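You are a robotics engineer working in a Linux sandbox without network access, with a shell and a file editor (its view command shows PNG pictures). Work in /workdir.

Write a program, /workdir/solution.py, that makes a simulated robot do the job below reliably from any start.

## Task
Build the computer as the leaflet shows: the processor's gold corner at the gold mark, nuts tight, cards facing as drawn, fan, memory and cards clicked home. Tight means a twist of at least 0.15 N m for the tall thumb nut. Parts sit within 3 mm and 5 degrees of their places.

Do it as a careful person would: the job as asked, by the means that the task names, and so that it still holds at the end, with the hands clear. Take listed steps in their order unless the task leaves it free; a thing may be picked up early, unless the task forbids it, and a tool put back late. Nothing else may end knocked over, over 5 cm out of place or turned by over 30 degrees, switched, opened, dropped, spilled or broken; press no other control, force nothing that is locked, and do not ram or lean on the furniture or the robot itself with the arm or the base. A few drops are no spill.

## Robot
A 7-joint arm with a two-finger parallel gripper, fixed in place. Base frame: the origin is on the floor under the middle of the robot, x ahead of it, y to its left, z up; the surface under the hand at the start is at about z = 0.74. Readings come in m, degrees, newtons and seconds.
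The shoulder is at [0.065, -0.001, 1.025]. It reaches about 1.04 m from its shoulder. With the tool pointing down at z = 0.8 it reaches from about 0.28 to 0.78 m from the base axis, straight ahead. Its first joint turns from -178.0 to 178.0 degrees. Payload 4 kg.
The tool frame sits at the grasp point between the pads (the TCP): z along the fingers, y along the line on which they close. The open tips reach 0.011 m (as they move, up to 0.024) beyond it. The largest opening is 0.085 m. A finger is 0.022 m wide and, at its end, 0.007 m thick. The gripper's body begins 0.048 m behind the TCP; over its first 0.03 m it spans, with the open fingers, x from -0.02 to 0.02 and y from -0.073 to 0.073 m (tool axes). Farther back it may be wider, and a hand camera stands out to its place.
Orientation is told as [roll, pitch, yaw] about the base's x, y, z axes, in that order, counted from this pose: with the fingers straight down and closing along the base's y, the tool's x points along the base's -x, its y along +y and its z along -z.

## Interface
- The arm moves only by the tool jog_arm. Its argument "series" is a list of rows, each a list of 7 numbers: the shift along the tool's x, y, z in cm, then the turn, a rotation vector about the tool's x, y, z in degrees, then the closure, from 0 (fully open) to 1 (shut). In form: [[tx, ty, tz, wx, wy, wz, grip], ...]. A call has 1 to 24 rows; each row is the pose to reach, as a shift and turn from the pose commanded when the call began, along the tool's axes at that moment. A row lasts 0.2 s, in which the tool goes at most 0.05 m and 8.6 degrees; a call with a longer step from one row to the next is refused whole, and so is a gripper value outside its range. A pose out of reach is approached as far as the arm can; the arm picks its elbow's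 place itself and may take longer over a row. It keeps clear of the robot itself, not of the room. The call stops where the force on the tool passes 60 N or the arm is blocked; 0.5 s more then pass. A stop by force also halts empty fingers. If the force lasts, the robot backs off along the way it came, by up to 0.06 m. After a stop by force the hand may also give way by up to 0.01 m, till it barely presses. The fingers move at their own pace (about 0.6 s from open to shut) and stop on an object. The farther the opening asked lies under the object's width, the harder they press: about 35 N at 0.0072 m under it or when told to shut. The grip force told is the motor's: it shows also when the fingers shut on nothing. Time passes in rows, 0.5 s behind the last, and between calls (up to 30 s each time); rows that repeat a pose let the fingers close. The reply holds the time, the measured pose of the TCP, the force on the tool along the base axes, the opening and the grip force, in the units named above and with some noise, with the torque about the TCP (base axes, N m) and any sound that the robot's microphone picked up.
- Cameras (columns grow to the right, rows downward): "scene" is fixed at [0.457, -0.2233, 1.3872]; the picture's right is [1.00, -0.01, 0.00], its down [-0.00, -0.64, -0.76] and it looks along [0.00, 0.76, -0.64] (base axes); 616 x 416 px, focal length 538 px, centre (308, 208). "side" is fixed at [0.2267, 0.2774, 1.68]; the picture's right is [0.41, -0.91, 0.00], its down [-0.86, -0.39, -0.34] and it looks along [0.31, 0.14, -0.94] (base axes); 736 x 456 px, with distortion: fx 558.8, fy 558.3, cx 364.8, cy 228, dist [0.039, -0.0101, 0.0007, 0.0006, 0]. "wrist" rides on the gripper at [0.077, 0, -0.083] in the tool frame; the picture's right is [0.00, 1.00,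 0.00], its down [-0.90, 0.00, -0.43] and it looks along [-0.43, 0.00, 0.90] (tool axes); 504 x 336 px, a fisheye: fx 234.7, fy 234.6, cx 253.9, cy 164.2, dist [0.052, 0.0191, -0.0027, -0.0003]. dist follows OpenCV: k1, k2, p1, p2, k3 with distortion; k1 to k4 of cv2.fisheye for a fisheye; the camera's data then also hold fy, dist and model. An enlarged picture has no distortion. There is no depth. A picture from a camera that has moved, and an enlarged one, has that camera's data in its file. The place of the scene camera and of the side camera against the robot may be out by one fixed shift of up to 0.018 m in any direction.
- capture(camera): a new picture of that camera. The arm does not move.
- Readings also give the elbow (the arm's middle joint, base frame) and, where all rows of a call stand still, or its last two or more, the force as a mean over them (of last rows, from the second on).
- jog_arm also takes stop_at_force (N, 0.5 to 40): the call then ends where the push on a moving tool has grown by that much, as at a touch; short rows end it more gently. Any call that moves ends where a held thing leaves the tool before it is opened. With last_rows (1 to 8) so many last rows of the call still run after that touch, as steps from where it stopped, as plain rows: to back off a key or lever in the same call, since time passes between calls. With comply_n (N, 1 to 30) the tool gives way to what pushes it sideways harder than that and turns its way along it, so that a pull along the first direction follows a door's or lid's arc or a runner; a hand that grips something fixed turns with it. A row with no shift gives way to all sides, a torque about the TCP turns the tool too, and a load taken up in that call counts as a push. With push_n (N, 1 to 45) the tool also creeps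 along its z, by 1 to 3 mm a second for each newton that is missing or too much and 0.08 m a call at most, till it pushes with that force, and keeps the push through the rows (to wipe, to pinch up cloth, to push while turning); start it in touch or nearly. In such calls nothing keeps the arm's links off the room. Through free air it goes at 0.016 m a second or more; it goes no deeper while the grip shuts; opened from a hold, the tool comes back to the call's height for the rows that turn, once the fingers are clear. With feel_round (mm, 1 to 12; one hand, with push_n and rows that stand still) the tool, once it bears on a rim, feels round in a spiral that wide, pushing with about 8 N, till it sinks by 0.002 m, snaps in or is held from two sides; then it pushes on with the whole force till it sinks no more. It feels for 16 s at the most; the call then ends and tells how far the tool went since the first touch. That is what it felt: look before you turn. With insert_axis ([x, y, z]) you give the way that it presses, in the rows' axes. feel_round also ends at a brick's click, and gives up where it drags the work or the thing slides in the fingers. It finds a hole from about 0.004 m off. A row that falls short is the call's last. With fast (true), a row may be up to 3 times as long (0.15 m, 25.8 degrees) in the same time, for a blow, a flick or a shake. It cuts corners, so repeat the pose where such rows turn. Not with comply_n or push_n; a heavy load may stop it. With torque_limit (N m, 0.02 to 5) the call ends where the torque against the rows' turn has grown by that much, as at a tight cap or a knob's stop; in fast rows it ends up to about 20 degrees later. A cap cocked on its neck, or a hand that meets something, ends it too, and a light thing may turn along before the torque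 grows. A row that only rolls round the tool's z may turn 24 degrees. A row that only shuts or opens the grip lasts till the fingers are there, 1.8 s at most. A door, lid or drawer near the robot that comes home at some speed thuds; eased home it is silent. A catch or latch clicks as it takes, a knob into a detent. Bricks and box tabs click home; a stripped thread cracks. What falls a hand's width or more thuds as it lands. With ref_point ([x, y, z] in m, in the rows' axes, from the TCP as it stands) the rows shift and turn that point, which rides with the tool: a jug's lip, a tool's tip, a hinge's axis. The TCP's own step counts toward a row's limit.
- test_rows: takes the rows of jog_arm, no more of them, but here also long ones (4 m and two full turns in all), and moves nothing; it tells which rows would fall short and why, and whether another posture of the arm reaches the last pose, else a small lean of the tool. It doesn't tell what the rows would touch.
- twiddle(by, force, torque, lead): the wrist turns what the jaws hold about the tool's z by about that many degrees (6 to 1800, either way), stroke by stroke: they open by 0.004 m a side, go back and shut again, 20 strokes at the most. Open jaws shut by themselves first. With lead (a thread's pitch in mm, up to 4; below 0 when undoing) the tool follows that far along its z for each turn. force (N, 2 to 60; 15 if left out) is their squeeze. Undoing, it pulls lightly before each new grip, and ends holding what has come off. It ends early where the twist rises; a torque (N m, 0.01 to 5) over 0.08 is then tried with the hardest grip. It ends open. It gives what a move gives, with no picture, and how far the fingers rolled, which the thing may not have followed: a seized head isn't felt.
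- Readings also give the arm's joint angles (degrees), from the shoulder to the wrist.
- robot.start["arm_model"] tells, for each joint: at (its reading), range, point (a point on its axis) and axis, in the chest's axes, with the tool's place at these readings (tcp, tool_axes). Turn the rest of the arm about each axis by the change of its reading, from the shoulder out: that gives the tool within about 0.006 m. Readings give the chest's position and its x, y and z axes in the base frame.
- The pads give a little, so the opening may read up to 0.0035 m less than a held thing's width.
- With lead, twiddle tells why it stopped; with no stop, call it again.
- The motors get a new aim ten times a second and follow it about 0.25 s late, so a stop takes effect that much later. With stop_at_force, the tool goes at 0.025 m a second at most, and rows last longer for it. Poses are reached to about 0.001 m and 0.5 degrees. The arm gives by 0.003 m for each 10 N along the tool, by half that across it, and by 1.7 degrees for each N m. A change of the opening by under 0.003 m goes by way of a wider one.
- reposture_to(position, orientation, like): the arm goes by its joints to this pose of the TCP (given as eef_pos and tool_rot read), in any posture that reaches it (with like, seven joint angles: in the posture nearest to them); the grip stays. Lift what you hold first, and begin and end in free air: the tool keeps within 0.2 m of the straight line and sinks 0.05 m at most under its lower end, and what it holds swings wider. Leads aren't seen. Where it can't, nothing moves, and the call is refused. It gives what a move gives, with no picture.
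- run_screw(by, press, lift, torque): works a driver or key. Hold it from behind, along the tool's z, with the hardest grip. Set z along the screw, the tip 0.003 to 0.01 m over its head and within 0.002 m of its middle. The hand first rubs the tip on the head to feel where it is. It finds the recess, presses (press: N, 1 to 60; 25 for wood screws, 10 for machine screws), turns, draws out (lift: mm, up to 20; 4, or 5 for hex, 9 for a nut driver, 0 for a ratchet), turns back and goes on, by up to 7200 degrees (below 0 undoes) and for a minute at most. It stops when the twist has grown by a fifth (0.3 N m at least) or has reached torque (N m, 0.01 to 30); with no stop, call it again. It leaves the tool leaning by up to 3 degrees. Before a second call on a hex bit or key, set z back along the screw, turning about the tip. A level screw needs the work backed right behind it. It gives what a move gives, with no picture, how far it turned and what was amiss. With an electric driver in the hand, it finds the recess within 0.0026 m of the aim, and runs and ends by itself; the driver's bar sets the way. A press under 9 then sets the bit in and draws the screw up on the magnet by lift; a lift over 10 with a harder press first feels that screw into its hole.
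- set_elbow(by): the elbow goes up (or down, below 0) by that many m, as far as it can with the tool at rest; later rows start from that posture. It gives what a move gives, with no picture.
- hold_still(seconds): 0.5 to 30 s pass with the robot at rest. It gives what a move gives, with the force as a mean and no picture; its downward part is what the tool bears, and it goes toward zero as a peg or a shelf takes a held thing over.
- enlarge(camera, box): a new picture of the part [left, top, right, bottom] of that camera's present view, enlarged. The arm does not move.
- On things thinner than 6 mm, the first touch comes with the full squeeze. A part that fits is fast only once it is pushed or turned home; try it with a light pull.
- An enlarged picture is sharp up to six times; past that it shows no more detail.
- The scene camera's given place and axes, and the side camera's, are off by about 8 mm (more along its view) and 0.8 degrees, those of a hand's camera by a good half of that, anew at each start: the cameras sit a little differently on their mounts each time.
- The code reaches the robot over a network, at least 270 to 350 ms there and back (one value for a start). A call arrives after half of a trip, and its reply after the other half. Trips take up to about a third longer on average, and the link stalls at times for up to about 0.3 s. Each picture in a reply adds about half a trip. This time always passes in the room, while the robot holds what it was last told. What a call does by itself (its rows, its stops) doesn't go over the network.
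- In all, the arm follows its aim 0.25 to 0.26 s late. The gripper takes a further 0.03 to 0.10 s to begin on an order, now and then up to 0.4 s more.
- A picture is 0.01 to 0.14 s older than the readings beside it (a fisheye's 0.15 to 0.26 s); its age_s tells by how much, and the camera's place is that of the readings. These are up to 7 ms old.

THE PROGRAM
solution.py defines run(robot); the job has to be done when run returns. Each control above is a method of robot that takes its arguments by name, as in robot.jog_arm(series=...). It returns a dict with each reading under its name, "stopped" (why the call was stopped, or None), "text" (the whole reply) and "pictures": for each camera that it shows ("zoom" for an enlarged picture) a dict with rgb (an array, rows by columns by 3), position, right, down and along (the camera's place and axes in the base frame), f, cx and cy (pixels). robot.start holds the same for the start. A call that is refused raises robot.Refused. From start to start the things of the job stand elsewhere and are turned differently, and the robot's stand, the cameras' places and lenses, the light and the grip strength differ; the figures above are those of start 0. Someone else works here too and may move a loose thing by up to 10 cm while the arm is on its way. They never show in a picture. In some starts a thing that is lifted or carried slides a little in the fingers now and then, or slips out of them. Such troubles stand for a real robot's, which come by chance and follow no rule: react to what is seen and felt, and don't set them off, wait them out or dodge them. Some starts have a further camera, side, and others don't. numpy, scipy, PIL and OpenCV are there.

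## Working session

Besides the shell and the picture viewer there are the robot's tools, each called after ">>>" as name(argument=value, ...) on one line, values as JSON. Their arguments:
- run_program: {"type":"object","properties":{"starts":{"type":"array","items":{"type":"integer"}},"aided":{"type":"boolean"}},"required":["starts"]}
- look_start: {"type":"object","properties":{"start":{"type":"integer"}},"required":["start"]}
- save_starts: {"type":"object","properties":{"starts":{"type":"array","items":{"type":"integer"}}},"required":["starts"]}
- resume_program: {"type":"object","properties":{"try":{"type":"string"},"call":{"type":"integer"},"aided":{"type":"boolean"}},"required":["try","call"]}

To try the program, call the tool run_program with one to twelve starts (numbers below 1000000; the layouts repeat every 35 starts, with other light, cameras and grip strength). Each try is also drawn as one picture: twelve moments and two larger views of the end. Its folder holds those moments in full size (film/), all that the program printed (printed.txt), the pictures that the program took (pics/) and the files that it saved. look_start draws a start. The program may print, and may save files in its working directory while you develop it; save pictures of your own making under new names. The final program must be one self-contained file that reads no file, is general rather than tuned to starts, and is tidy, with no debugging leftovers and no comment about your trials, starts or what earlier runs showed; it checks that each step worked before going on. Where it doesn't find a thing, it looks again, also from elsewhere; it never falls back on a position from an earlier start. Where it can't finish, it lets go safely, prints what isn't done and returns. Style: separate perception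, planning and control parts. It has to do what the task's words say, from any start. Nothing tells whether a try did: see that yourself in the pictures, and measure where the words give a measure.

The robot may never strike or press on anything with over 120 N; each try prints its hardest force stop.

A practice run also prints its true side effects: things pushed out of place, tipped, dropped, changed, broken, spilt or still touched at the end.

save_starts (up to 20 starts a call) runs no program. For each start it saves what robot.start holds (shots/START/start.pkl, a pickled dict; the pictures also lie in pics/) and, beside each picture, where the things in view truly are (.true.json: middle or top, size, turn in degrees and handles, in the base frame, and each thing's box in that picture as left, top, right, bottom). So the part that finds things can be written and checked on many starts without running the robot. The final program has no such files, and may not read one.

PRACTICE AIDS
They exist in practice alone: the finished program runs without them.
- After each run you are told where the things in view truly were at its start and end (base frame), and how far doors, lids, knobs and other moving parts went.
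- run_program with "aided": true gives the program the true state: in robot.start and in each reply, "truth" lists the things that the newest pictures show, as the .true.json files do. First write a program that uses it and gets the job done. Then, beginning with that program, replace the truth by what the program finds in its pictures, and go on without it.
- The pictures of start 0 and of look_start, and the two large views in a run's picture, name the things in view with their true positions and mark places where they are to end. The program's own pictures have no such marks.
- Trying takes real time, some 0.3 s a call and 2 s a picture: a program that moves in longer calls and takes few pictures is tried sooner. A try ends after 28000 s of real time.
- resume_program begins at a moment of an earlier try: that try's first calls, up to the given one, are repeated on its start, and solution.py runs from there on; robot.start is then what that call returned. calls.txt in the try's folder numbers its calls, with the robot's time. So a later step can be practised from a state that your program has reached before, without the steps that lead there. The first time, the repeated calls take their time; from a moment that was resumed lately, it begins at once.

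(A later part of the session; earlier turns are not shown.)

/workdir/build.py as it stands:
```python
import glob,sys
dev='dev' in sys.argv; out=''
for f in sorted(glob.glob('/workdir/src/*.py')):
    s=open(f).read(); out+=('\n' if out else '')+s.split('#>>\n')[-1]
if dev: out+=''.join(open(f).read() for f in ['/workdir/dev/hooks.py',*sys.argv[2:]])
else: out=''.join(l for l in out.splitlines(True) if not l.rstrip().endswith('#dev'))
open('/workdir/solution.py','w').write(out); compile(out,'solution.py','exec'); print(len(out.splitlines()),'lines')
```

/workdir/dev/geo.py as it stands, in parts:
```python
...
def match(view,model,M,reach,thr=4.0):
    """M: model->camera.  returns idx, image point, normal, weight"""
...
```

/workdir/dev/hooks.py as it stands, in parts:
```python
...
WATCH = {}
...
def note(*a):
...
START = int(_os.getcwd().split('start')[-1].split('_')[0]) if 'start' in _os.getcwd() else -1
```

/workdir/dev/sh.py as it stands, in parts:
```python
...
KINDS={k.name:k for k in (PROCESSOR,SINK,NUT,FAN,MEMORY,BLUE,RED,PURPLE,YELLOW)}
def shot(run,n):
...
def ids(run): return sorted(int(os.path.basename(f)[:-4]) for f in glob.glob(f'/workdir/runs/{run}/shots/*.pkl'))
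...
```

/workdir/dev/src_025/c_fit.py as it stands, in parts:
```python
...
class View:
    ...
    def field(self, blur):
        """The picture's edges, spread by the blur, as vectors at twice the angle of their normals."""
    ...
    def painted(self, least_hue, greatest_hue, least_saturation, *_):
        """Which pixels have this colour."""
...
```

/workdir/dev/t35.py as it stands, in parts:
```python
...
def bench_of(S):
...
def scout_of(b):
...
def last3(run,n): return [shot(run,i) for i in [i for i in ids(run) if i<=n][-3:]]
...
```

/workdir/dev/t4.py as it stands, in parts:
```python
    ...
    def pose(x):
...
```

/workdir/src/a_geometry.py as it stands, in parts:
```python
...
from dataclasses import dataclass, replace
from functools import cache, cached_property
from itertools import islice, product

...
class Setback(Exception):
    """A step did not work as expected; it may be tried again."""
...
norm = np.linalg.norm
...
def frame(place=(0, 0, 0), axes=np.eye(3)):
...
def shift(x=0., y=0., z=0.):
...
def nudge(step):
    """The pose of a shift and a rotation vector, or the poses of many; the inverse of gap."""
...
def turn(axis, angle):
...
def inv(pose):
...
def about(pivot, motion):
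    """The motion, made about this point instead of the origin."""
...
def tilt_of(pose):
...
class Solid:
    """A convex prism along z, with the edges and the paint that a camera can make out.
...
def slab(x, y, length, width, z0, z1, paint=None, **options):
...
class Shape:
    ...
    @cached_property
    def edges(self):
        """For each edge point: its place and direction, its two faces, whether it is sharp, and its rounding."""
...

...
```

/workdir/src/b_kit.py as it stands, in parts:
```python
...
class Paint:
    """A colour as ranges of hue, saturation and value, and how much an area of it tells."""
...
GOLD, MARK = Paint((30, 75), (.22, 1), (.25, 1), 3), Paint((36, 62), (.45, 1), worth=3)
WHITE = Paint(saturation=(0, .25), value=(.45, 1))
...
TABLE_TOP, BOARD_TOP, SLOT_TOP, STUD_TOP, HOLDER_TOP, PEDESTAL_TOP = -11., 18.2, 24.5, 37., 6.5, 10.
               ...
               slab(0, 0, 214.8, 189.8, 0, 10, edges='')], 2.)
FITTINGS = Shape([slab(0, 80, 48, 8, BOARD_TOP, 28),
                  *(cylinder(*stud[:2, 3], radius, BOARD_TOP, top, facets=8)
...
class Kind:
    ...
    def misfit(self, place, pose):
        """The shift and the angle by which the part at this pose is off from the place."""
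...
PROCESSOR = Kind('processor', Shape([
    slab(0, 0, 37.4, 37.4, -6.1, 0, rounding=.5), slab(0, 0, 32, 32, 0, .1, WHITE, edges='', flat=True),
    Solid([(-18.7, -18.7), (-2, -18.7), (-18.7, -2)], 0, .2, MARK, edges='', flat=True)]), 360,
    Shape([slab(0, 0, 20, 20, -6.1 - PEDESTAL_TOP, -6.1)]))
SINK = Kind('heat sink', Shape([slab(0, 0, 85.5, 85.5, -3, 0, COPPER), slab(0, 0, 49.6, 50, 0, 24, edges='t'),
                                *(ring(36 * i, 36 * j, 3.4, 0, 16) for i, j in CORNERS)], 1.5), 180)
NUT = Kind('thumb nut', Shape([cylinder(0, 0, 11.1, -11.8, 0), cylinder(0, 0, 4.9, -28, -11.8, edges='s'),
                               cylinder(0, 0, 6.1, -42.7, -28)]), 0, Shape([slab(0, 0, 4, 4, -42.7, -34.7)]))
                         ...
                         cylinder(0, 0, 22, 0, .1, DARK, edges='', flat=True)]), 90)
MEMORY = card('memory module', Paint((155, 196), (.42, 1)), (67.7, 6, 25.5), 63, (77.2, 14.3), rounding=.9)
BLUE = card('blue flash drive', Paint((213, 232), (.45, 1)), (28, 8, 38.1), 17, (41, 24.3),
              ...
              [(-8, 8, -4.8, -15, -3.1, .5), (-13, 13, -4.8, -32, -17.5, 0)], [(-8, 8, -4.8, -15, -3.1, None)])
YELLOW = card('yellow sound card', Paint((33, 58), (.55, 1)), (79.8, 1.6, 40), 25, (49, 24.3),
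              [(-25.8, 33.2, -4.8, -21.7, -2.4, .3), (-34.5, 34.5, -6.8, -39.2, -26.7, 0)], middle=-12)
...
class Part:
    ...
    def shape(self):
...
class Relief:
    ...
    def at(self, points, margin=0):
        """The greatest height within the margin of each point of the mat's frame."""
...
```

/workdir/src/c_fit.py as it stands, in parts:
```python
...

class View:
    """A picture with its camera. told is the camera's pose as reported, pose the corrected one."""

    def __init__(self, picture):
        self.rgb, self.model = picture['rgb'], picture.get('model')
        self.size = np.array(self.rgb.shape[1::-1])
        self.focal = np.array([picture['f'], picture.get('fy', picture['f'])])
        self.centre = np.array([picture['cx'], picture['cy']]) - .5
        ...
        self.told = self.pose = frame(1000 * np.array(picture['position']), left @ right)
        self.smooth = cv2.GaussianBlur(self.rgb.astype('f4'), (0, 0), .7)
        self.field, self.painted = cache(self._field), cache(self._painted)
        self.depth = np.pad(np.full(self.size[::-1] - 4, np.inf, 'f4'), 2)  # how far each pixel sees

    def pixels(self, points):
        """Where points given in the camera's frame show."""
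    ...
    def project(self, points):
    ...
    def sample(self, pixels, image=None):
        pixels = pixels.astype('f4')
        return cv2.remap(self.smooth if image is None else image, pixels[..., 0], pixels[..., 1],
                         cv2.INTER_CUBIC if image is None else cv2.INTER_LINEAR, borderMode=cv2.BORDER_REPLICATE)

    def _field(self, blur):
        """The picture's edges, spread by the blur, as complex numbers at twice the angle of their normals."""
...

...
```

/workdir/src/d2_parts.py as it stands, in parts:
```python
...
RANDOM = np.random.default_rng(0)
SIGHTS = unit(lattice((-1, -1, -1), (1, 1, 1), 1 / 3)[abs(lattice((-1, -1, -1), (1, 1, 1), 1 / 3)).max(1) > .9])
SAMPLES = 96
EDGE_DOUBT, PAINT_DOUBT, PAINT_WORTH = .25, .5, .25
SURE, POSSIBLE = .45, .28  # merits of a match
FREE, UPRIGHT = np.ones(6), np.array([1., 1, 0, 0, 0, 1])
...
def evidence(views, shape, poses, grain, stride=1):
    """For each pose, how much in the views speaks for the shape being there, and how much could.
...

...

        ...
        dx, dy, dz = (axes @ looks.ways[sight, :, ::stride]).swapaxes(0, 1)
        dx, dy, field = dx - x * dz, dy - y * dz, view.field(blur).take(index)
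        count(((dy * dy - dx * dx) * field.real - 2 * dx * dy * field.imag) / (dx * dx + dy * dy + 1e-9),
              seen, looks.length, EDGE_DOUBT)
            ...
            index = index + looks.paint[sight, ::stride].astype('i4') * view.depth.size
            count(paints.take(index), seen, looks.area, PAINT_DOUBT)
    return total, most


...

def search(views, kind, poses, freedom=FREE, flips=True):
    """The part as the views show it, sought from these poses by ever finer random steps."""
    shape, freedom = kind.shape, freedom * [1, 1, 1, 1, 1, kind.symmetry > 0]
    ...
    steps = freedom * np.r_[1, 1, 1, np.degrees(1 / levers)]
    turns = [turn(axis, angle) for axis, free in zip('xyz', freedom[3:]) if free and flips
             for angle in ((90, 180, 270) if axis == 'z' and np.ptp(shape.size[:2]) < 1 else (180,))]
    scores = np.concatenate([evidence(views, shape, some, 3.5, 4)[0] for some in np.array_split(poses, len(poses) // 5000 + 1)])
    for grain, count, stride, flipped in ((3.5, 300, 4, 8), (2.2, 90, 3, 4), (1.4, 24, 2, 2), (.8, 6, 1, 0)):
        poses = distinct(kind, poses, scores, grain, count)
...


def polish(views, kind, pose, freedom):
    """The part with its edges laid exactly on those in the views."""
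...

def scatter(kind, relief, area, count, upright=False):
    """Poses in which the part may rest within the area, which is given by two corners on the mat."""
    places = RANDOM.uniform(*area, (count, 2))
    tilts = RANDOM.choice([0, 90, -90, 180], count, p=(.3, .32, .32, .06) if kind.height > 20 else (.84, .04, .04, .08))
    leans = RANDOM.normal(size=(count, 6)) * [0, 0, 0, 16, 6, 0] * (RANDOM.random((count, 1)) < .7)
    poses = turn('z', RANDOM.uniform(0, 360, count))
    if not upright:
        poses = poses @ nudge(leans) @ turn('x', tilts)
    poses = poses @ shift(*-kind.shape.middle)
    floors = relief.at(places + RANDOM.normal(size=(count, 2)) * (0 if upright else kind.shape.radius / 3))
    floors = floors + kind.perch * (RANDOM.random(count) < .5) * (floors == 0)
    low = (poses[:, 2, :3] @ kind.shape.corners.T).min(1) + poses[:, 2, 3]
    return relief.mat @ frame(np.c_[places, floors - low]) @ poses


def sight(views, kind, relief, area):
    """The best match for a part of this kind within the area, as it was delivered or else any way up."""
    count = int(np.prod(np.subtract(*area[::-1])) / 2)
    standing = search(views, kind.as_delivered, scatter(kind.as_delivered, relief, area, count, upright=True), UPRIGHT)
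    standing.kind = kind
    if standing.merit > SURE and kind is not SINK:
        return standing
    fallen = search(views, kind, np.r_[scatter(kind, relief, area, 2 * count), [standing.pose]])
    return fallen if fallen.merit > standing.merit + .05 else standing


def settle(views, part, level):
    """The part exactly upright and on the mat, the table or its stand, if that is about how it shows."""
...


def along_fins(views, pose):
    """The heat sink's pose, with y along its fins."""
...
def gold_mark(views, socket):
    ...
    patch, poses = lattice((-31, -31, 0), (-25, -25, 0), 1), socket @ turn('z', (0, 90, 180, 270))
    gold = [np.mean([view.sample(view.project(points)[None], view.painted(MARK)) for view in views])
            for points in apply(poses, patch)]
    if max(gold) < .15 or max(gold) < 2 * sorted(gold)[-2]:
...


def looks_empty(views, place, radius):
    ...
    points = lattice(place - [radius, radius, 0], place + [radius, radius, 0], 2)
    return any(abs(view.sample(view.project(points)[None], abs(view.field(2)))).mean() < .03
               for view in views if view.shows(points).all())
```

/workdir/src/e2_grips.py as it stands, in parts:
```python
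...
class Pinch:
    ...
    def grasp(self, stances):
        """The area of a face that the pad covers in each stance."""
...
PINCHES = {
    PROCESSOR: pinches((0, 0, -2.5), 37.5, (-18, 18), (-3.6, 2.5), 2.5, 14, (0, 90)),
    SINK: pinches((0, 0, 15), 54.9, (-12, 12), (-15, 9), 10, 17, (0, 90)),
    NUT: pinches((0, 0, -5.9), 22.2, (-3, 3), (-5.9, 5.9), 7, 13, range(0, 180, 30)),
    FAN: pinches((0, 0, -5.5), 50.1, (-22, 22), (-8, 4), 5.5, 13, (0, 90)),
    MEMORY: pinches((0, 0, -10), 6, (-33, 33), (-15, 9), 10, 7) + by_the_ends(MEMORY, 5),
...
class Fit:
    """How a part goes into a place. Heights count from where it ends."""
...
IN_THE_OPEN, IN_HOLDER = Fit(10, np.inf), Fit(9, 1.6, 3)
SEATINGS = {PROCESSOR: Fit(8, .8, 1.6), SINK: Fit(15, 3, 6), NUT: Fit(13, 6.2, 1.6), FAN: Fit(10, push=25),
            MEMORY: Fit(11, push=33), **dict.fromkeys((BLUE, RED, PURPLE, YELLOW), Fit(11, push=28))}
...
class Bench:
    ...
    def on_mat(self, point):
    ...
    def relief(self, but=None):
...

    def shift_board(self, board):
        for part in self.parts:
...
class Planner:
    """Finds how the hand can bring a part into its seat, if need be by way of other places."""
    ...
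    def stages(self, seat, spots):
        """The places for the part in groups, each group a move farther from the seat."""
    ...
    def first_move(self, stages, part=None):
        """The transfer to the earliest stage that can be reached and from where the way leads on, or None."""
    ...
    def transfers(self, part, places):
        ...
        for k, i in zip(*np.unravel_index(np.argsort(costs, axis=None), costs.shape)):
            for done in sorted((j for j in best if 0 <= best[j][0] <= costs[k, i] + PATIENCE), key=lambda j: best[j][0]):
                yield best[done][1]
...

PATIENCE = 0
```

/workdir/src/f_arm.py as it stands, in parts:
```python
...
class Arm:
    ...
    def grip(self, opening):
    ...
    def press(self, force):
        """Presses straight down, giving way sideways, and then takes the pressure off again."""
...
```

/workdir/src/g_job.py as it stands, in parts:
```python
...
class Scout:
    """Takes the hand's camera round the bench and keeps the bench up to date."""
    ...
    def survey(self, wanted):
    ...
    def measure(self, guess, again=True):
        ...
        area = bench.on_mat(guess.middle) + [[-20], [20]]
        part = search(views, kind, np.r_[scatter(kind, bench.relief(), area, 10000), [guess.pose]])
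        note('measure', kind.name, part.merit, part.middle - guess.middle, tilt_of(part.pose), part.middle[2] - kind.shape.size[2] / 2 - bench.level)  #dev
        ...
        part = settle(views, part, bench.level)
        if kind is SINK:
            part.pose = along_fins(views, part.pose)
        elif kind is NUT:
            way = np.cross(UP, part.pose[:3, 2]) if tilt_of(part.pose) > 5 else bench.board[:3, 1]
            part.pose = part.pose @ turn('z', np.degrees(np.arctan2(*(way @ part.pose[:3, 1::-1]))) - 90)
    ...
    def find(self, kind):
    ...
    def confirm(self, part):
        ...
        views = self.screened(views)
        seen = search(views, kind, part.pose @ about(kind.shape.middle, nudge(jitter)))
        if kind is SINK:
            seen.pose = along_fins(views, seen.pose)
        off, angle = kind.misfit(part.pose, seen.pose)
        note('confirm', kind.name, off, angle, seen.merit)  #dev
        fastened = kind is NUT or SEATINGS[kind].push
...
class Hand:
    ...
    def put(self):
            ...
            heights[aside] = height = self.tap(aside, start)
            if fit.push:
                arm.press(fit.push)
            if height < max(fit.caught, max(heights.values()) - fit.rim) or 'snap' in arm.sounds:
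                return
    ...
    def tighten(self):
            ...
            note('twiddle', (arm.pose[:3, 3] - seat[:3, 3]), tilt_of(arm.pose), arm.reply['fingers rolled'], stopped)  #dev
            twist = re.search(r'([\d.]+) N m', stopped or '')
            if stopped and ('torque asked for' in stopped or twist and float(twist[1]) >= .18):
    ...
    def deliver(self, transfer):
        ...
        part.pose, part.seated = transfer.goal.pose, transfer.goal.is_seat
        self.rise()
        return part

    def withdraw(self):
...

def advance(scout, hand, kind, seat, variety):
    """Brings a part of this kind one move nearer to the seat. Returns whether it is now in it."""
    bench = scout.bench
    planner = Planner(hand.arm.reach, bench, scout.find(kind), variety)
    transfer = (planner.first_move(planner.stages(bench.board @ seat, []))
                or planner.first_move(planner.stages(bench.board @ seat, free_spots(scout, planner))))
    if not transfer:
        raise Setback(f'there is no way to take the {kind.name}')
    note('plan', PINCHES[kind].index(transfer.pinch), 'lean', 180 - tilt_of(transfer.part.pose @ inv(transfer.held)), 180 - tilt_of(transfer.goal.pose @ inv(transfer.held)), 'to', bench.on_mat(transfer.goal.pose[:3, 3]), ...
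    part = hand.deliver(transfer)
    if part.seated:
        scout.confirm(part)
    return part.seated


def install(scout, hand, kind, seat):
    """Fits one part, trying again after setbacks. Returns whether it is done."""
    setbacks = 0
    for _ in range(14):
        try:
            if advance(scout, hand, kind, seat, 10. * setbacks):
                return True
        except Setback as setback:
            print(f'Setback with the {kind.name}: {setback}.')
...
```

View /workdir/v/a.png

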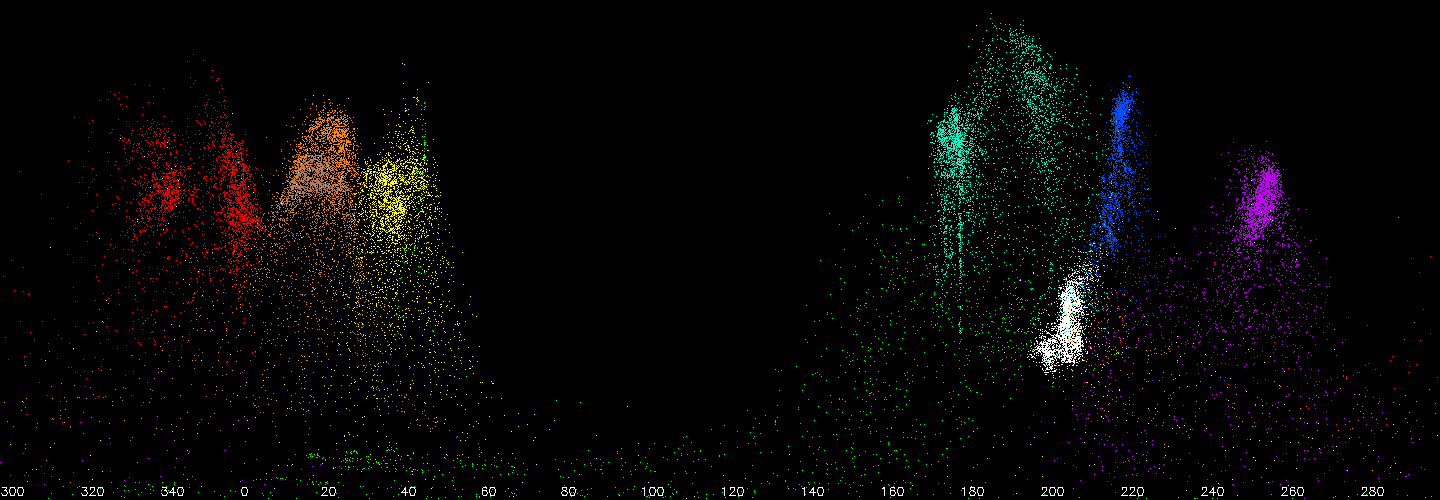

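View /workdir/v/b.png

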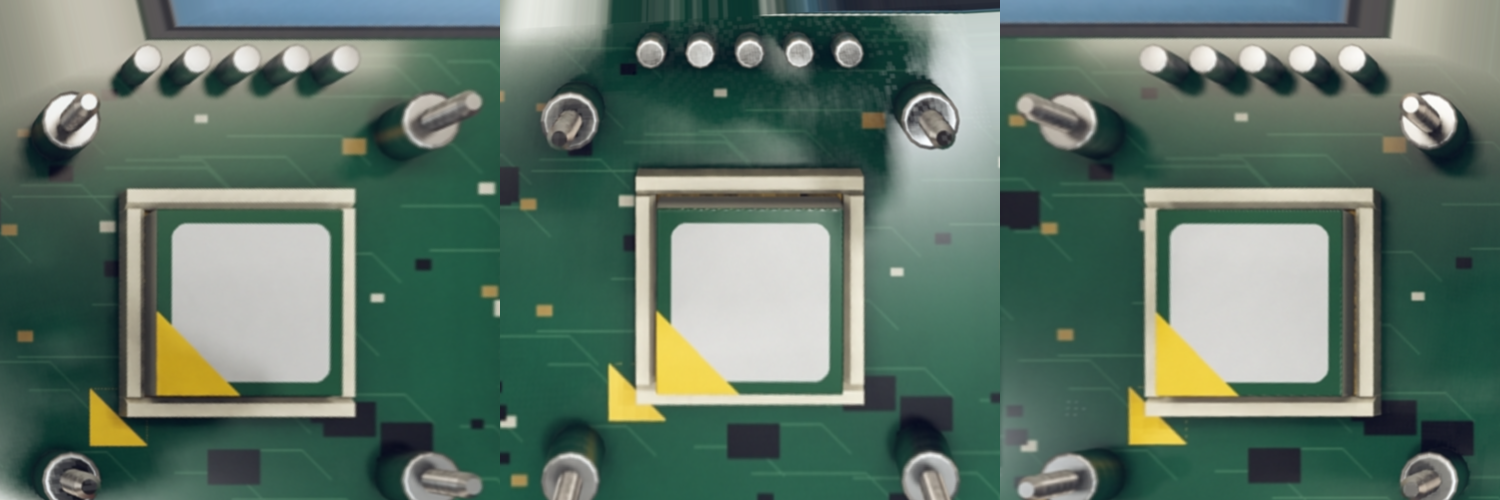

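```bash
cd /workdir && cp -r src dev/src_026 && python - <<'E'
import re
def sub(f,a,b,n=1):
    s=open('src/'+f).read(); assert s.count(a)>=1,(f,a); open('src/'+f,'w').write(s.replace(a,b) if n==0 else s.replace(a,b,n))
sub('a_geometry.py','from functools import cache, cached_property','from functools import cache, cached_property, lru_cache, partial')
sub('a_geometry.py','from itertools import islice, product','from itertools import chain, islice, product')
sub('b_kit.py',"Paint((155, 196), (.42, 1))","Paint((162, 208), (.5, 1))")
sub('b_kit.py',"Paint((33, 58), (.55, 1))","Paint((29, 58), (.5, 1))")
sub('b_kit.py',"slab(0, 80, 48, 8, BOARD_TOP, 28)","slab(0, 81, 46, 7, BOARD_TOP, 28)")
sub('b_kit.py',""" slab(0, 0, 32, 32, 0, .1, WHITE, edges='', flat=True),
""","""
    Solid([(-15.9, -4.8), (-4.8, -15.9), (15.9, -15.9), (15.9, 15.9), (-15.9, 15.9)], 0, .1, WHITE, 't', flat=True),
""")
s=open('src/c_fit.py').read()
a=s.index('    def _field(self'); b=s.index('    def edges(self')
s=s[:a]+s[b:]
s=s.replace('''class View:
''','''def edge_field(image, blur):
    """The image's edges, spread by the blur, as vectors up to 127 long at twice the angle of their normals."""
    root = 16 * np.sqrt(image.clip(0) + 10)
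    dx, dy = (cv2.Sobel(root, cv2.CV_32F, *order) / 8 for order in ((1, 0), (0, 1)))
    doubled = ((dx + 1j * dy) ** 2).sum(-1)
    slope = 16 * np.sqrt(doubled)
    crest = cv2.Canny(slope.real.astype('i2'), slope.imag.astype('i2'), 30, 30, L2gradient=True) > 0
    doubled *= crest / (abs(doubled) + 25)
    spread = 2.5 * blur * cv2.GaussianBlur(np.dstack([doubled.real, doubled.imag]), (0, 0), blur)
    return (127 * spread / np.maximum(1, norm(spread, axis=-1, keepdims=True))).astype('i1')


def paint_field(colours, paint, blur=1):
    """How much of the paint shows around each pixel, out of 255."""
    least, most = np.transpose([np.array(paint.hue) / 2, 255 * np.array(paint.saturation), 255 * np.array(paint.value)])
    mask = cv2.inRange(colours, least, most) | cv2.inRange(colours, least + [180, 0, 0], most + [180, 0, 0])
    return cv2.GaussianBlur(mask, (0, 0), blur)


class View:
''')
s=s.replace('''        self.rgb, self.model = picture['rgb'], picture.get('model')
        self.size = np.array(self.rgb.shape[1::-1])
''','''        self.model, self.size = picture.get('model'), np.array(picture['rgb'].shape[1::-1])
        self.rgb = picture['rgb']  #dev
''')
s=s.replace('''        self.smooth = cv2.GaussianBlur(self.rgb.astype('f4'), (0, 0), .7)
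        self.field, self.painted = cache(self._field), cache(self._painted)
        self.depth = np.pad(np.full(self.size[::-1] - 4, np.inf, 'f4'), 2)  # how far each pixel sees
''','''        self.smooth = cv2.GaussianBlur(picture['rgb'].astype('f4'), (0, 0), .7)
        self.field = cache(partial(edge_field, self.smooth))
        self.painted = lru_cache(9)(partial(paint_field, cv2.cvtColor(self.smooth.round().astype('u1'), cv2.COLOR_RGB2HSV)))
        self.depth = np.pad(np.full(self.size[::-1] - 4, np.inf, 'f2'), 2)  # how far each pixel sees
''')
open('src/c_fit.py','w').write(s)
f='d2_parts.py'
sub(f,"EDGE_DOUBT, PAINT_DOUBT, PAINT_WORTH = .25, .5, .25","EDGE_DOUBT, PAINT_DOUBT, PAINT_WORTH = .25, .4, .25")
sub(f,"""view.field(blur).take(index)
        count(((dy * dy - dx * dx) * field.real - 2 * dx * dy * field.imag) / (dx * dx + dy * dy + 1e-9),""",
"""view.field(blur).reshape(-1, 2).take(index, 0)
        count(((dy * dy - dx * dx) * field[..., 0] - 2 * dx * dy * field[..., 1]) / (127 * (dx * dx + dy * dy) + 1e-9),""")
sub(f,"count(paints.take(index), seen,","count(paints.take(index) / 255, seen,")
sub(f,'''def search(views, kind, poses, freedom=FREE, flips=True):
    """The part as the views show it, sought from these poses by ever finer random steps."""''','''def search(views, kind, batches, freedom=FREE):
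    """The part as the views show it, sought from these batches of poses by ever finer random steps."""''')
sub(f,"if free and flips\n","if free\n")
sub(f,"""    scores = np.concatenate([evidence(views, shape, some, 3.5, 4)[0] for some in np.array_split(poses, len(poses) // 5000 + 1)])
""","""    poses, scores = np.zeros((0, 4, 4)), np.zeros(0)
    for batch in batches:
        scores = np.r_[scores, evidence(views, shape, batch, 3.5, 4)[0]]
        best = np.argsort(-scores)[:BATCH]
        poses, scores = np.r_[poses, batch][best], scores[best]
""")
sub(f,"SAMPLES = 96","SAMPLES, BATCH = 96, 5000")
s=open('src/'+f).read()
a=s.index('def scatter('); b=s.index('def settle(')
s=s[:a]+'''def scatter(kind, relief, area, count, upright=False):
    """Batches of poses in which the part may rest within the area, which is given by two corners on the mat."""
    for _ in range(-int(-count // BATCH)):
        places, poses = RANDOM.uniform(*area, (BATCH, 2)), turn('z', RANDOM.uniform(0, 360, BATCH))
        floors = relief.at(places + RANDOM.normal(size=(BATCH, 2)) * (0 if upright else kind.shape.radius / 3))
        floors = floors + kind.perch * (RANDOM.random(BATCH) < .5) * (floors == 0)
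        if not upright:
            shares = (.3, .32, .32, .06) if kind.height > 20 else (.84, .04, .04, .08)
            leans = RANDOM.normal(size=(BATCH, 6)) * [0, 0, 0, 16, 6, 0] * (RANDOM.random((BATCH, 1)) < .7)
            poses = poses @ nudge(leans) @ turn('x', RANDOM.choice([0, 90, -90, 180], BATCH, p=shares))
        poses = poses @ shift(*-kind.shape.middle)
        low = (poses[:, 2, :3] @ kind.shape.corners.T).min(1) + poses[:, 2, 3]
        yield relief.mat @ frame(np.c_[places, floors - low]) @ poses


def sight(views, kind, relief, area):
    """The best match for a part of this kind within the area, as it was delivered or else any way up."""
    count = np.prod(area[1] - area[0]) / 2
    standing = search(views, kind.as_delivered, scatter(kind.as_delivered, relief, area, count, upright=True), UPRIGHT)
    standing.kind = kind
    if standing.merit > SURE and kind is not SINK:
        return standing
    fallen = search(views, kind, chain(scatter(kind, relief, area, 2 * count), [[standing.pose]]))
    return fallen if fallen.merit > standing.merit + .05 else standing


'''+s[b:]
s=s.replace("""    gold = [np.mean([view.sample(view.project(points)[None], view.painted(MARK)) for view in views])
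""","""    gold = [np.mean([view.sample(view.project(points)[None], view.painted(MARK)) for view in views]) / 255
""")
s=s.replace("""abs(view.sample(view.project(points)[None], abs(view.field(2)))).mean() < .03""","""view.sample(view.project(points)[None], norm(view.field(2) / 127, axis=-1)).mean() < .03""")
s=s.replace("evidence(views, shape, batch, 3.5, 4)","evidence(views, shape, np.array(batch), 3.5, 4)")
open('src/'+f,'w').write(s)
f='g_job.py'
sub(f,"np.r_[scatter(kind, bench.relief(), area, 10000), [guess.pose]]","[*scatter(kind, bench.relief(), area, 10000), [guess.pose]]")
sub(f,"search(views, kind, part.pose @ about(kind.shape.middle, nudge(jitter)))","search(views, kind, [part.pose @ about(kind.shape.middle, nudge(jitter))])")
E
cd dev && cat t30.py | head -40; cat > t37.py <<'E'
from t35 import *
import resource
def rss(): return resource.getrusage(resource.RUSAGE_SELF).ru_maxrss//1024
print('base',rss())
run=sys.argv[1]; I=[n for n in ids(run) if n>16][:15]; vs=[shot(run,n) for n in I]; b=bench_of(vs[0].S); sc=scout_of(b)
for v in vs: v.S=v.rgb=None
sc.tile_views=lambda t:vs; t0=time.time()
sc.survey([k for k,_ in leaflet_steps(np.eye(4))]); print('rss',rss(),time.time()-t0)
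E
python t37.py 026_start1
```

```text
from drops import *
from multiprocessing import Pool
D=drops(); D.sort(key=lambda d:d[1].name)
def known(run,v):
    B=v.S['board']; first=shot(run,[n for n in ids(run) if n>28][0]).S
    st=[Thing(KINDS[k].stand,P) for k,P,s,h in first['parts'] if k in KINDS and KINDS[k].stand and tilt_of(P)<5]
    parts=[Part(KINDS[k],P) for k,P,s,h in v.S['parts'] if k in KINDS]
    return B,[Thing(MAT,B),Thing(BOARD,B)],[Thing(FITTINGS,B),*st],parts
def one(i):
    run,k,ns,c=D[i]; vs=[shot(run,n) for n in ns]; B,floors,fix,parts=known(run,vs[0]); t0=time.time()
    vs=[v.screened(floors,-.5).screened([Thing(SOCKETS,B),*fix],1).screened(parts,2.5) for v in vs]
    rel=Relief(B,floors+fix+parts); xy=apply(inv(B),c)[:2]; t1=time.time()
    rng=np.random.default_rng(i); o=rng.uniform(-15,15,2)
    w=search(vs[::2],k,scatter(k,rel,(xy+o-90,xy+o+90),60000)); t2=time.time()
    p=search(vs[1::2],k,scatter(k,rel,(xy+o/2-20,xy+o/2+20),10000)); t3=time.time()
    t=truth_of(vs[3],c); tc=1000*np.array(t['centre']); cen=lambda p:(lambda q:(q.min(0)+q.max(0))/2)(apply(p.pose,k.shape.corners))
    txt=f"{i} {k.name[:4]} wide {w.merit:.2f} d{norm(w.middle-p.middle):.1f} t{tilt_of(w.pose):.0f} | {p.merit:.2f} {p.middle-tc} t{tilt_of(p.pose):.0f}/{t['tilt']} | {t1-t0:.1f} {t2-t1:.1f} {t3-t2:.1f}"
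    im=draw(vs[3],k.shape,p.pose,220/504); cv2.putText(im,f"{i}",(3,14),0,.5,(0,0,255),2)
    return txt,im
if __name__=='__main__':
    I=[int(a) for a in sys.argv[1:]] or range(len(D))
    with Pool(2) as P: R=P.map(one,I)
    for t,_ in R: print(t)
    mont([r[1] for r in R[:35]],'/workdir/v/a.png',7,1)
    if len(R)>35: mont([r[1] for r in R[35:]],'/workdir/v/b.png',7,1)
base 96
survey processor [ -75.1 -150.2] 0.6597241027683671 0.0
survey heat sink [-314.4  -87.3] 0.6675715833110089 6.787416841178904
survey fan [  14.9 -153. ] 0.49745942889990225 1.2074182697257333e-06
survey memory module [144.9  65.2] 0.6815435848793222 8.537736462515939e-07
survey memory module [182.   65.2] 0.5681885813551827 1.4787793334710982e-06
survey memory module [219.   65.1] 0.5863927698274499 0.0
survey memory module [255.9  65.1] 0.668742380332956 0.0
survey red graphics card [196.  -28.4] 0.7342485297798423 1.4787793334710982e-06
survey blue flash drive [ 220. -150.] 0.6168124699277635 0.0
survey yellow sound card [187.  -87.9] 0.5985769762649322 1.4787793334710982e-06
survey purple radio card [ 135. -152.] 0.5009931753238615 1.2074182697257333e-06
survey thumb nut [-139.1  -50.2] 0.5093082710356287 0.0
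survey thumb nut [-210.1   -6.2] 0.5323160687030376 0.0
survey thumb nut [-140.    20.9] 0.5128134672756861 0.0
survey thumb nut [-196.    84.7] 0.47654315785926593 0.0
rss 297 45.89758634567261
```

```bash
cd /workdir && grep -n "PROCESSOR" dev/src_025/*.py | cut -c1-220; grep -n "def tip_depth" -A4 dev/src_025/*.py | cut -c1-200; sed -n '/== proc/,/== heat/p' runs/026_start0/log.txt | grep -E "plan|tap|confirm|grip" | cut -c1-150; grep -h -A12 "== processor" runs/023_start*/log.txt | grep -E "tap|touch" | cut -c1-120 | head -20
```

```text
dev/src_025/b_kit.py:57:PROCESSOR = Kind('processor', Shape([slab(0, 0, 37.4, 37.4, -6.1, 0, rounding=.5)]), 90, (36, 60, .5, .02))
dev/src_025/d2_parts.py:21:    falls = {NUT: (180, 81), SINK: (180,), PROCESSOR: (180,), FAN: (180, 90)}.get(kind, (90, -90))
dev/src_025/d2_parts.py:78:        heights += [0, 10] if kind is PROCESSOR else [0]
dev/src_025/d2_parts.py:101:        span = 27 if kind is PROCESSOR else 9 + .4 * kind.shape.radius
dev/src_025/d2_parts.py:114:    gold = [np.mean([view.share(view.painted(*PROCESSOR.colour), apply(at, patch)) for view in views]) for at in poses]
dev/src_025/e2_grips.py:7:    PROCESSOR: ((0, 0, -2.5), range(0, 360, 90), 37.5, 14, 2.5),
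dev/src_025/g_job.py:10:SEATING = {PROCESSOR: (8, 3, 0), SINK: (15, 4, 0), NUT: (13, 6.4, 0), FAN: (10, 2, 28), MEMORY: (11, 2, 33),
dev/src_025/g_job.py:70:        for kind in (MEMORY, RED, BLUE, YELLOW, PURPLE, FAN, PROCESSOR, SINK, NUT):
dev/src_025/g_job.py:96:            if kind is PROCESSOR:
dev/src_025/g_job.py:288:    return [(PROCESSOR, raised(mark, 26.5 - BOARD_TOP)), (SINK, raised(SOCKET, 29.5)),
dev/src_025/b_kit.py:93:def tip_depth(opening):
dev/src_025/b_kit.py-94-    """How far the finger tips reach beyond the tool's point."""
dev/src_025/b_kit.py-95-    return np.interp(opening, [0, 8.6, 21, 34, 42, 51, 68, 85], [24.3, 24.6, 24.4, 23.5, 22.6, 20.9, 17.1, 11.1])
dev/src_025/b_kit.py-96-
dev/src_025/b_kit.py-97-
[52 132s] plan 1 lean 0.00 0.00 to [-0. 32.] 0.00 area 65.00
[57 146s] grip [-0.1  0.  -0.1 -0.1  0.  -0. ] [-0.1  0.  -0.4 -0.1  0.  -0. ] 37.60 34.80 [ 0.  -0.2 -0.1]
[64 162s] tap [0 0] [-0.1  0.5  0.4 -0.2  0.3 -0.1] [ 0.4 -0.2  1.2]
[73 180s] confirm processor [0.2 0.3 1.9] 7.57 0.83
[81 197s] plan 0 lean 3.03 5.00 to [-0.4 31.9] 0.00 area 74.50
[87 215s] grip [-0.1  0.9 -0.7  0.1 -0.1  0. ] [ 0.2  1.5 -3.6  0.3 -0.1  0. ] 0.00 25.30 [-0.4 -0.8  2.1]
[101 243s] plan 0 lean 2.64 5.00 to [-0.1 32. ] 0.00 area 82.00
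[107 260s] grip [ 1.4 -0.4 -1.1 -0.1 -0.4  0.1] [ 1.4 -0.4 -3.6 -0.1 -0.3  0.1] 0.00 25.20 [-0.7 -0.5  2.6]
[115 277s] plan 0 lean 4.44 5.00 to [-0.1 32. ] 0.00 area 13.00
[120 288s] grip [-0.1  0.9 -0.7 -0.2  0.  -0.1] [ 0.2  0.8 -3.4  0.2  0.1 -0.1] 0.10 24.70 [ 0.  -0.3  3.3]
[134 317s] plan 0 lean 0.55 0.00 to [-0.1 32.1] 0.00 area 26.00
[139 328s] grip [ 0.3  0.4  1.  -0.2  0.1 -0.1] [ 0.4  0.3  0.6 -0.2  0.1 -0.1] 37.70 34.70 [ 0.   0.1 -0.1]
[146 341s] tap [0 0] [ 1.   0.7  1.8 -0.  -0.1 -0.1] [-1.1 -0.4 -0.2]
[149 348s] tap [1.4 0. ] [ 0.6 -0.6  1.1  0.  -0.1  0.3] [-0.2  0.8  0.6]
[152 355s] tap [0.7 1.2] [ 1.2  0.7  1.7 -0.  -0.1 -0.1] [-1.7  0.  -0.2]
[155 362s] tap [-0.7  1.2] [-0.8  0.8  1.9 -0.  -0.1 -0.1] [ 0.1 -0.1 -0.3]
[158 369s] tap [-1.4  0. ] [-0.8 -0.   0.2  0.3  0.2  0.3] [0.2 0.5 1.1]
[167 386s] confirm processor [-0.4 -0.2  2.3] 8.02 0.82
[174 399s] plan 0 lean 1.08 0.00 to [ 0.1 32.1] 0.00 area 13.00
[179 410s] grip [ 0.7 -0.7  0.  -0.2  0.3 -0. ] [ 1.3 -0.5 -2.7 -0.3  0.1 -0. ] 0.30 27.90 [-3.3 -3.2  5.2]
[193 439s] plan 0 lean 1.57 5.00 to [ 0.  32.7] 0.00 area 70.50
[198 450s] grip [-0.6  0.5  0.6 -0.2 -0.2 -0.2] [-0.7 -0.2 -0.1  0.2 -0.2 -0.2] 37.40 34.60 [ 1.5  1.8 -0.1]
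[205 463s] tap [0 0] [-0.2 -0.2  3.8 -0.1  0.   0.2] [0.1 0.3 0.6]
[208 469s] tap [1.4 0. ] [ 1.1  0.7  4.  -0.1  0.  -0.3] [-0.5  0.8  0.9]
[211 475s] tap [0.7 1.2] [ 1.3  0.3  4.   0.2 -0.3  0.2] [ 0.6 -0.5  1.1]
[214 481s] tap [-0.7  1.2] [-1.6  1.8  6.1  0.2  0.1  0.2] [ 0.4 -0.5  3.8]
[48 97s] touch [ 0.1 -0.4  0.7 -0.2 -0.2  0. ] [ 0.5 -0.5  0.6] stopped in row 18: the force on the tool changed by as m
[49 123s] touch [-0.   0.1 -0.3 -0.2  0.2 -0. ] [-0.4 -0.6  0.4] stopped in row 18: the force on the tool changed by as 
[49 106s] touch [ 0.1 -0.8  1.1 -0.1 -0.2 -0.1] [ 0.  -0.8  0.3] stopped in row 17: the force on the tool changed by as 
[48 101s] touch [-0.2  0.8  1.1  0.1 -0.1 -0. ] [-0.9  0.   0.8] stopped in row 18: the force on the tool changed by as 
[49 100s] touch [-0.1 -0.4  1.3 -0.3  0.2 -0. ] [-0.8 -0.6  0.6] stopped in row 18: the force on the tool changed by as 
[48 104s] touch [-0.3  0.3  0.8  0.2 -0.2  0.2] [-0.3 -0.3  1. ] stopped in row 16: the force on the tool changed by as 
[48 96s] touch [ 0.2  0.2  1.4  0.  -0.2 -0. ] [0.3 0.7 0.7] stopped in row 18: the force on the tool changed by as much
[47 97s] touch [ 0.   0.   1.3 -0.   0.2  0.1] [-0.9  0.4  0.5] stopped in row 17: the force on the tool changed by as m
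[48 96s] touch [-0.3  0.8  0.  -0.   0.   0.2] [ 0.3 -1.4  2.8] None
[49 103s] touch [-0.5 -0.5 -0.3  0.  -0.   0. ] [-1.8  0.2  1.3] stopped in row 17: the force on the tool changed by as 
[47 98s] touch [-0.6  0.8  1.4  0.1  0.  -0. ] [-0.1 -0.1  0.7] stopped in row 16: the force on the tool changed by as m
```

```bash
cd /workdir && cat > dev/sub.py <<'E'
def sub(f,a,b):
    s=open('/workdir/src/'+f).read(); assert s.count(a)==1,(f,s.count(a),a); open('/workdir/src/'+f,'w').write(s.replace(a,b))
def between(f,a,b,new):
    s=open('/workdir/src/'+f).read(); i=s.index(a); j=s.index(b,i+1); open('/workdir/src/'+f,'w').write(s[:i]+new+s[j:])
E
cd dev && python - <<'E'
from sub import *
f='c_fit.py'
sub(f,"cv2.GaussianBlur(picture['rgb'].astype('f4'), (0, 0), .7)","cv2.GaussianBlur(picture['rgb'], (0, 0), .7)")
sub(f,"lru_cache(9)(partial(paint_field, cv2.cvtColor(self.smooth.round().astype('u1'), cv2.COLOR_RGB2HSV)))","lru_cache(4)(partial(paint_field, cv2.cvtColor(self.smooth, cv2.COLOR_RGB2HSV)))")
sub(f,"root = 16 * np.sqrt(image.clip(0) + 10)","root = 16 * np.sqrt(image.astype('f4') + 10)")
sub(f,"""        return cv2.remap(self.smooth if image is None else image, pixels[..., 0], pixels[..., 1],
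                         cv2.INTER_CUBIC if image is None else cv2.INTER_LINEAR, borderMode=cv2.BORDER_REPLICATE)""",
"""        return cv2.remap(self.smooth if image is None else image, pixels[..., 0], pixels[..., 1],
                         cv2.INTER_CUBIC, borderMode=cv2.BORDER_REPLICATE).astype('f4')""")
f='e2_grips.py'
sub(f,"PROCESSOR: Fit(8, .8, 1.6)","PROCESSOR: Fit(8, 1.5, 1.6)")
sub(f," + PATIENCE)",")")
sub(f,"\n\nPATIENCE = 0\n","")
sub(f,"""    def shift_board(self""","""    def occupant(self, seat):
        \"\"\"The part that was put into this seat of the board, if there is one.\"\"\"
        place = (self.board @ seat)[:3, 3]
        return next((part for part in self.parts if part.seated and norm(part.pose[:3, 3] - place) < 5), None)

    def shift_board(self""")
f='g_job.py'
between(f,"def advance(","def install(",'''def advance(scout, hand, kind, seat, variety):
    """Brings a part of this kind one move nearer to the seat."""
    bench = scout.bench
    planner = Planner(hand.arm.reach, bench, scout.find(kind), variety)
    transfer = (planner.first_move(planner.stages(bench.board @ seat, []))
                or planner.first_move(planner.stages(bench.board @ seat, free_spots(scout, planner))))
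    if not transfer:
        raise Setback(f'there is no way to take the {kind.name}')
    note('plan', PINCHES[kind].index(transfer.pinch), 'lean', 180 - tilt_of(transfer.part.pose @ inv(transfer.held)), 180 - tilt_of(transfer.goal.pose @ inv(transfer.held)), 'to', bench.on_mat(transfer.goal.pose[:3, 3]), tilt_of(transfer.goal.pose), 'area', transfer.pinch.grasp(inv(transfer.held)[None])[0])  #dev
    hand.deliver(transfer)


''')
sub(f,"""    for _ in range(14):
        try:
            if advance(scout, hand, kind, seat, 10. * setbacks):
                return True
""","""    for _ in range(20):
        try:
            if part := scout.bench.occupant(seat):
                scout.confirm(part)
                return True
            advance(scout, hand, kind, seat, 10. * setbacks)
""")
sub(f,"""and withdraws. Returns the part.\"\"\"""","""and withdraws.\"\"\"""")
sub(f,"""        self.rise()
        return part
""","""        self.rise()
""")
sub(f,"""            twist = re.search""","""            arm.grip(self.width + 8)
            twist = re.search""")
sub(f,"""            if fit.push:
                arm.press(fit.push)
""","""            if height > fit.hover + 16:
                break
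            if fit.push:
                arm.press(fit.push)
""")
sub(f,"""        off, angle = kind.misfit(part.pose, seen.pose)
""","""        seen = max(seen, polish(views, kind, part.pose, FREE / 4), key=lambda match: match.merit)
        off, angle = kind.misfit(part.pose, seen.pose)
""")
E
python - <<'E'
from sub import *
f='g_job.py'
sub(f,"""        if kind is SINK:
            seen.pose = along_fins(views, seen.pose)
        seen = max(seen, polish(views, kind, part.pose, FREE / 4), key=lambda match: match.merit)
""","""        seen = max(seen, polish(views, kind, part.pose, FREE / 4), key=lambda match: match.merit)
        if kind is SINK:
            seen.pose = along_fins(views, seen.pose)
""")
E
python t37.py 026_start2 | tail -6
cat > t38.py <<'E'
from t35 import *
for run in ('026_start0','026_start3'):
  for m in re.finditer(r'\[(\d+) \d+s\] (confirm|measure) (processor|memory module|heat sink|fan)',open(f'/workdir/runs/{run}/log.txt').read()):
    vs=last3(run,int(m[1])); b=bench_of(vs[0].S); k=KINDS[m[3]]; sc=scout_of(b); sc.views=lambda *a:vs
    if m[2]=='confirm':
        p=[p for p in b.parts if p.kind is k][0]
        try: sc.confirm(p)
        except Setback as e: print(e)
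E
python t38.py | grep -v board
```

```text
survey purple radio card [ 124.2 -143.7] 0.5780801246693531 8.537736462515939e-07
survey thumb nut [-191.1  -53.4] 0.46871120910228675 8.537736462515939e-07
survey thumb nut [-251.   -56.3] 0.4870490141358935 0.5447586952839241
survey thumb nut [-233.    43.6] 0.3939588879941904 8.537736462515939e-07
survey thumb nut [-162.1    7.3] 0.253037877855217 0.6320624579315518
rss 243 71.54336142539978
confirm processor [ 0.2  0.3 -0.4] 0.3452993462942733 0.854992116512914
confirm processor [-0.5  0.1 -0.2] 0.10646678443410457 0.8781707235639395
confirm heat sink [-0.4  0.4  0.4] 0.4808824425574232 0.6760992253484143
confirm processor [-0.  -0.3  0.2] 0.3158583341131418 0.8726361678192959
confirm processor [0.3 0.4 0.2] 0.18093653175514476 0.8703986878297703
confirm processor [0.3 0.2 0.2] 0.3076620311050839 0.8759570649181261
confirm processor [ 0.1 -0.3 -0.1] 0.2690286735704785 0.8745506680718157
confirm processor [0.3 0.2 0.2] 0.8370873560642669 0.8735957011443862
confirm heat sink [-0.1 -0.7  0.5] 0.30428249349307057 0.6642697084931999
confirm fan [-0.7  0.5 -0.4] 2.3091215644639127 0.7320336796219384
```

```bash
cd /workdir && cat > exp/smoke.py <<'E'

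WATCH['go on'] = True
def choose(steps):
    return [steps[i] for i in {4: (0, 1, 2, 6), 1: (7, 8, 9, 10, 11), 2: (11, 12, 13, 14), 3: (1, 2, 3)}[START]]
_find = Scout.find
def find(self, kind):
    if START == 3 and kind is NUT:
        for p in self.bench.parts:
            if p.kind is NUT and tilt_of(p.pose) > 30: p.handled = True
    return _find(self, kind)
Scout.find = find
E
python build.py dev exp/smoke.py; (while true; do free -m | awk '/Mem/{print $3}'; sleep 5; done > /tmp/mem.log 2>&1 &)
```

```text
1766 lines
```

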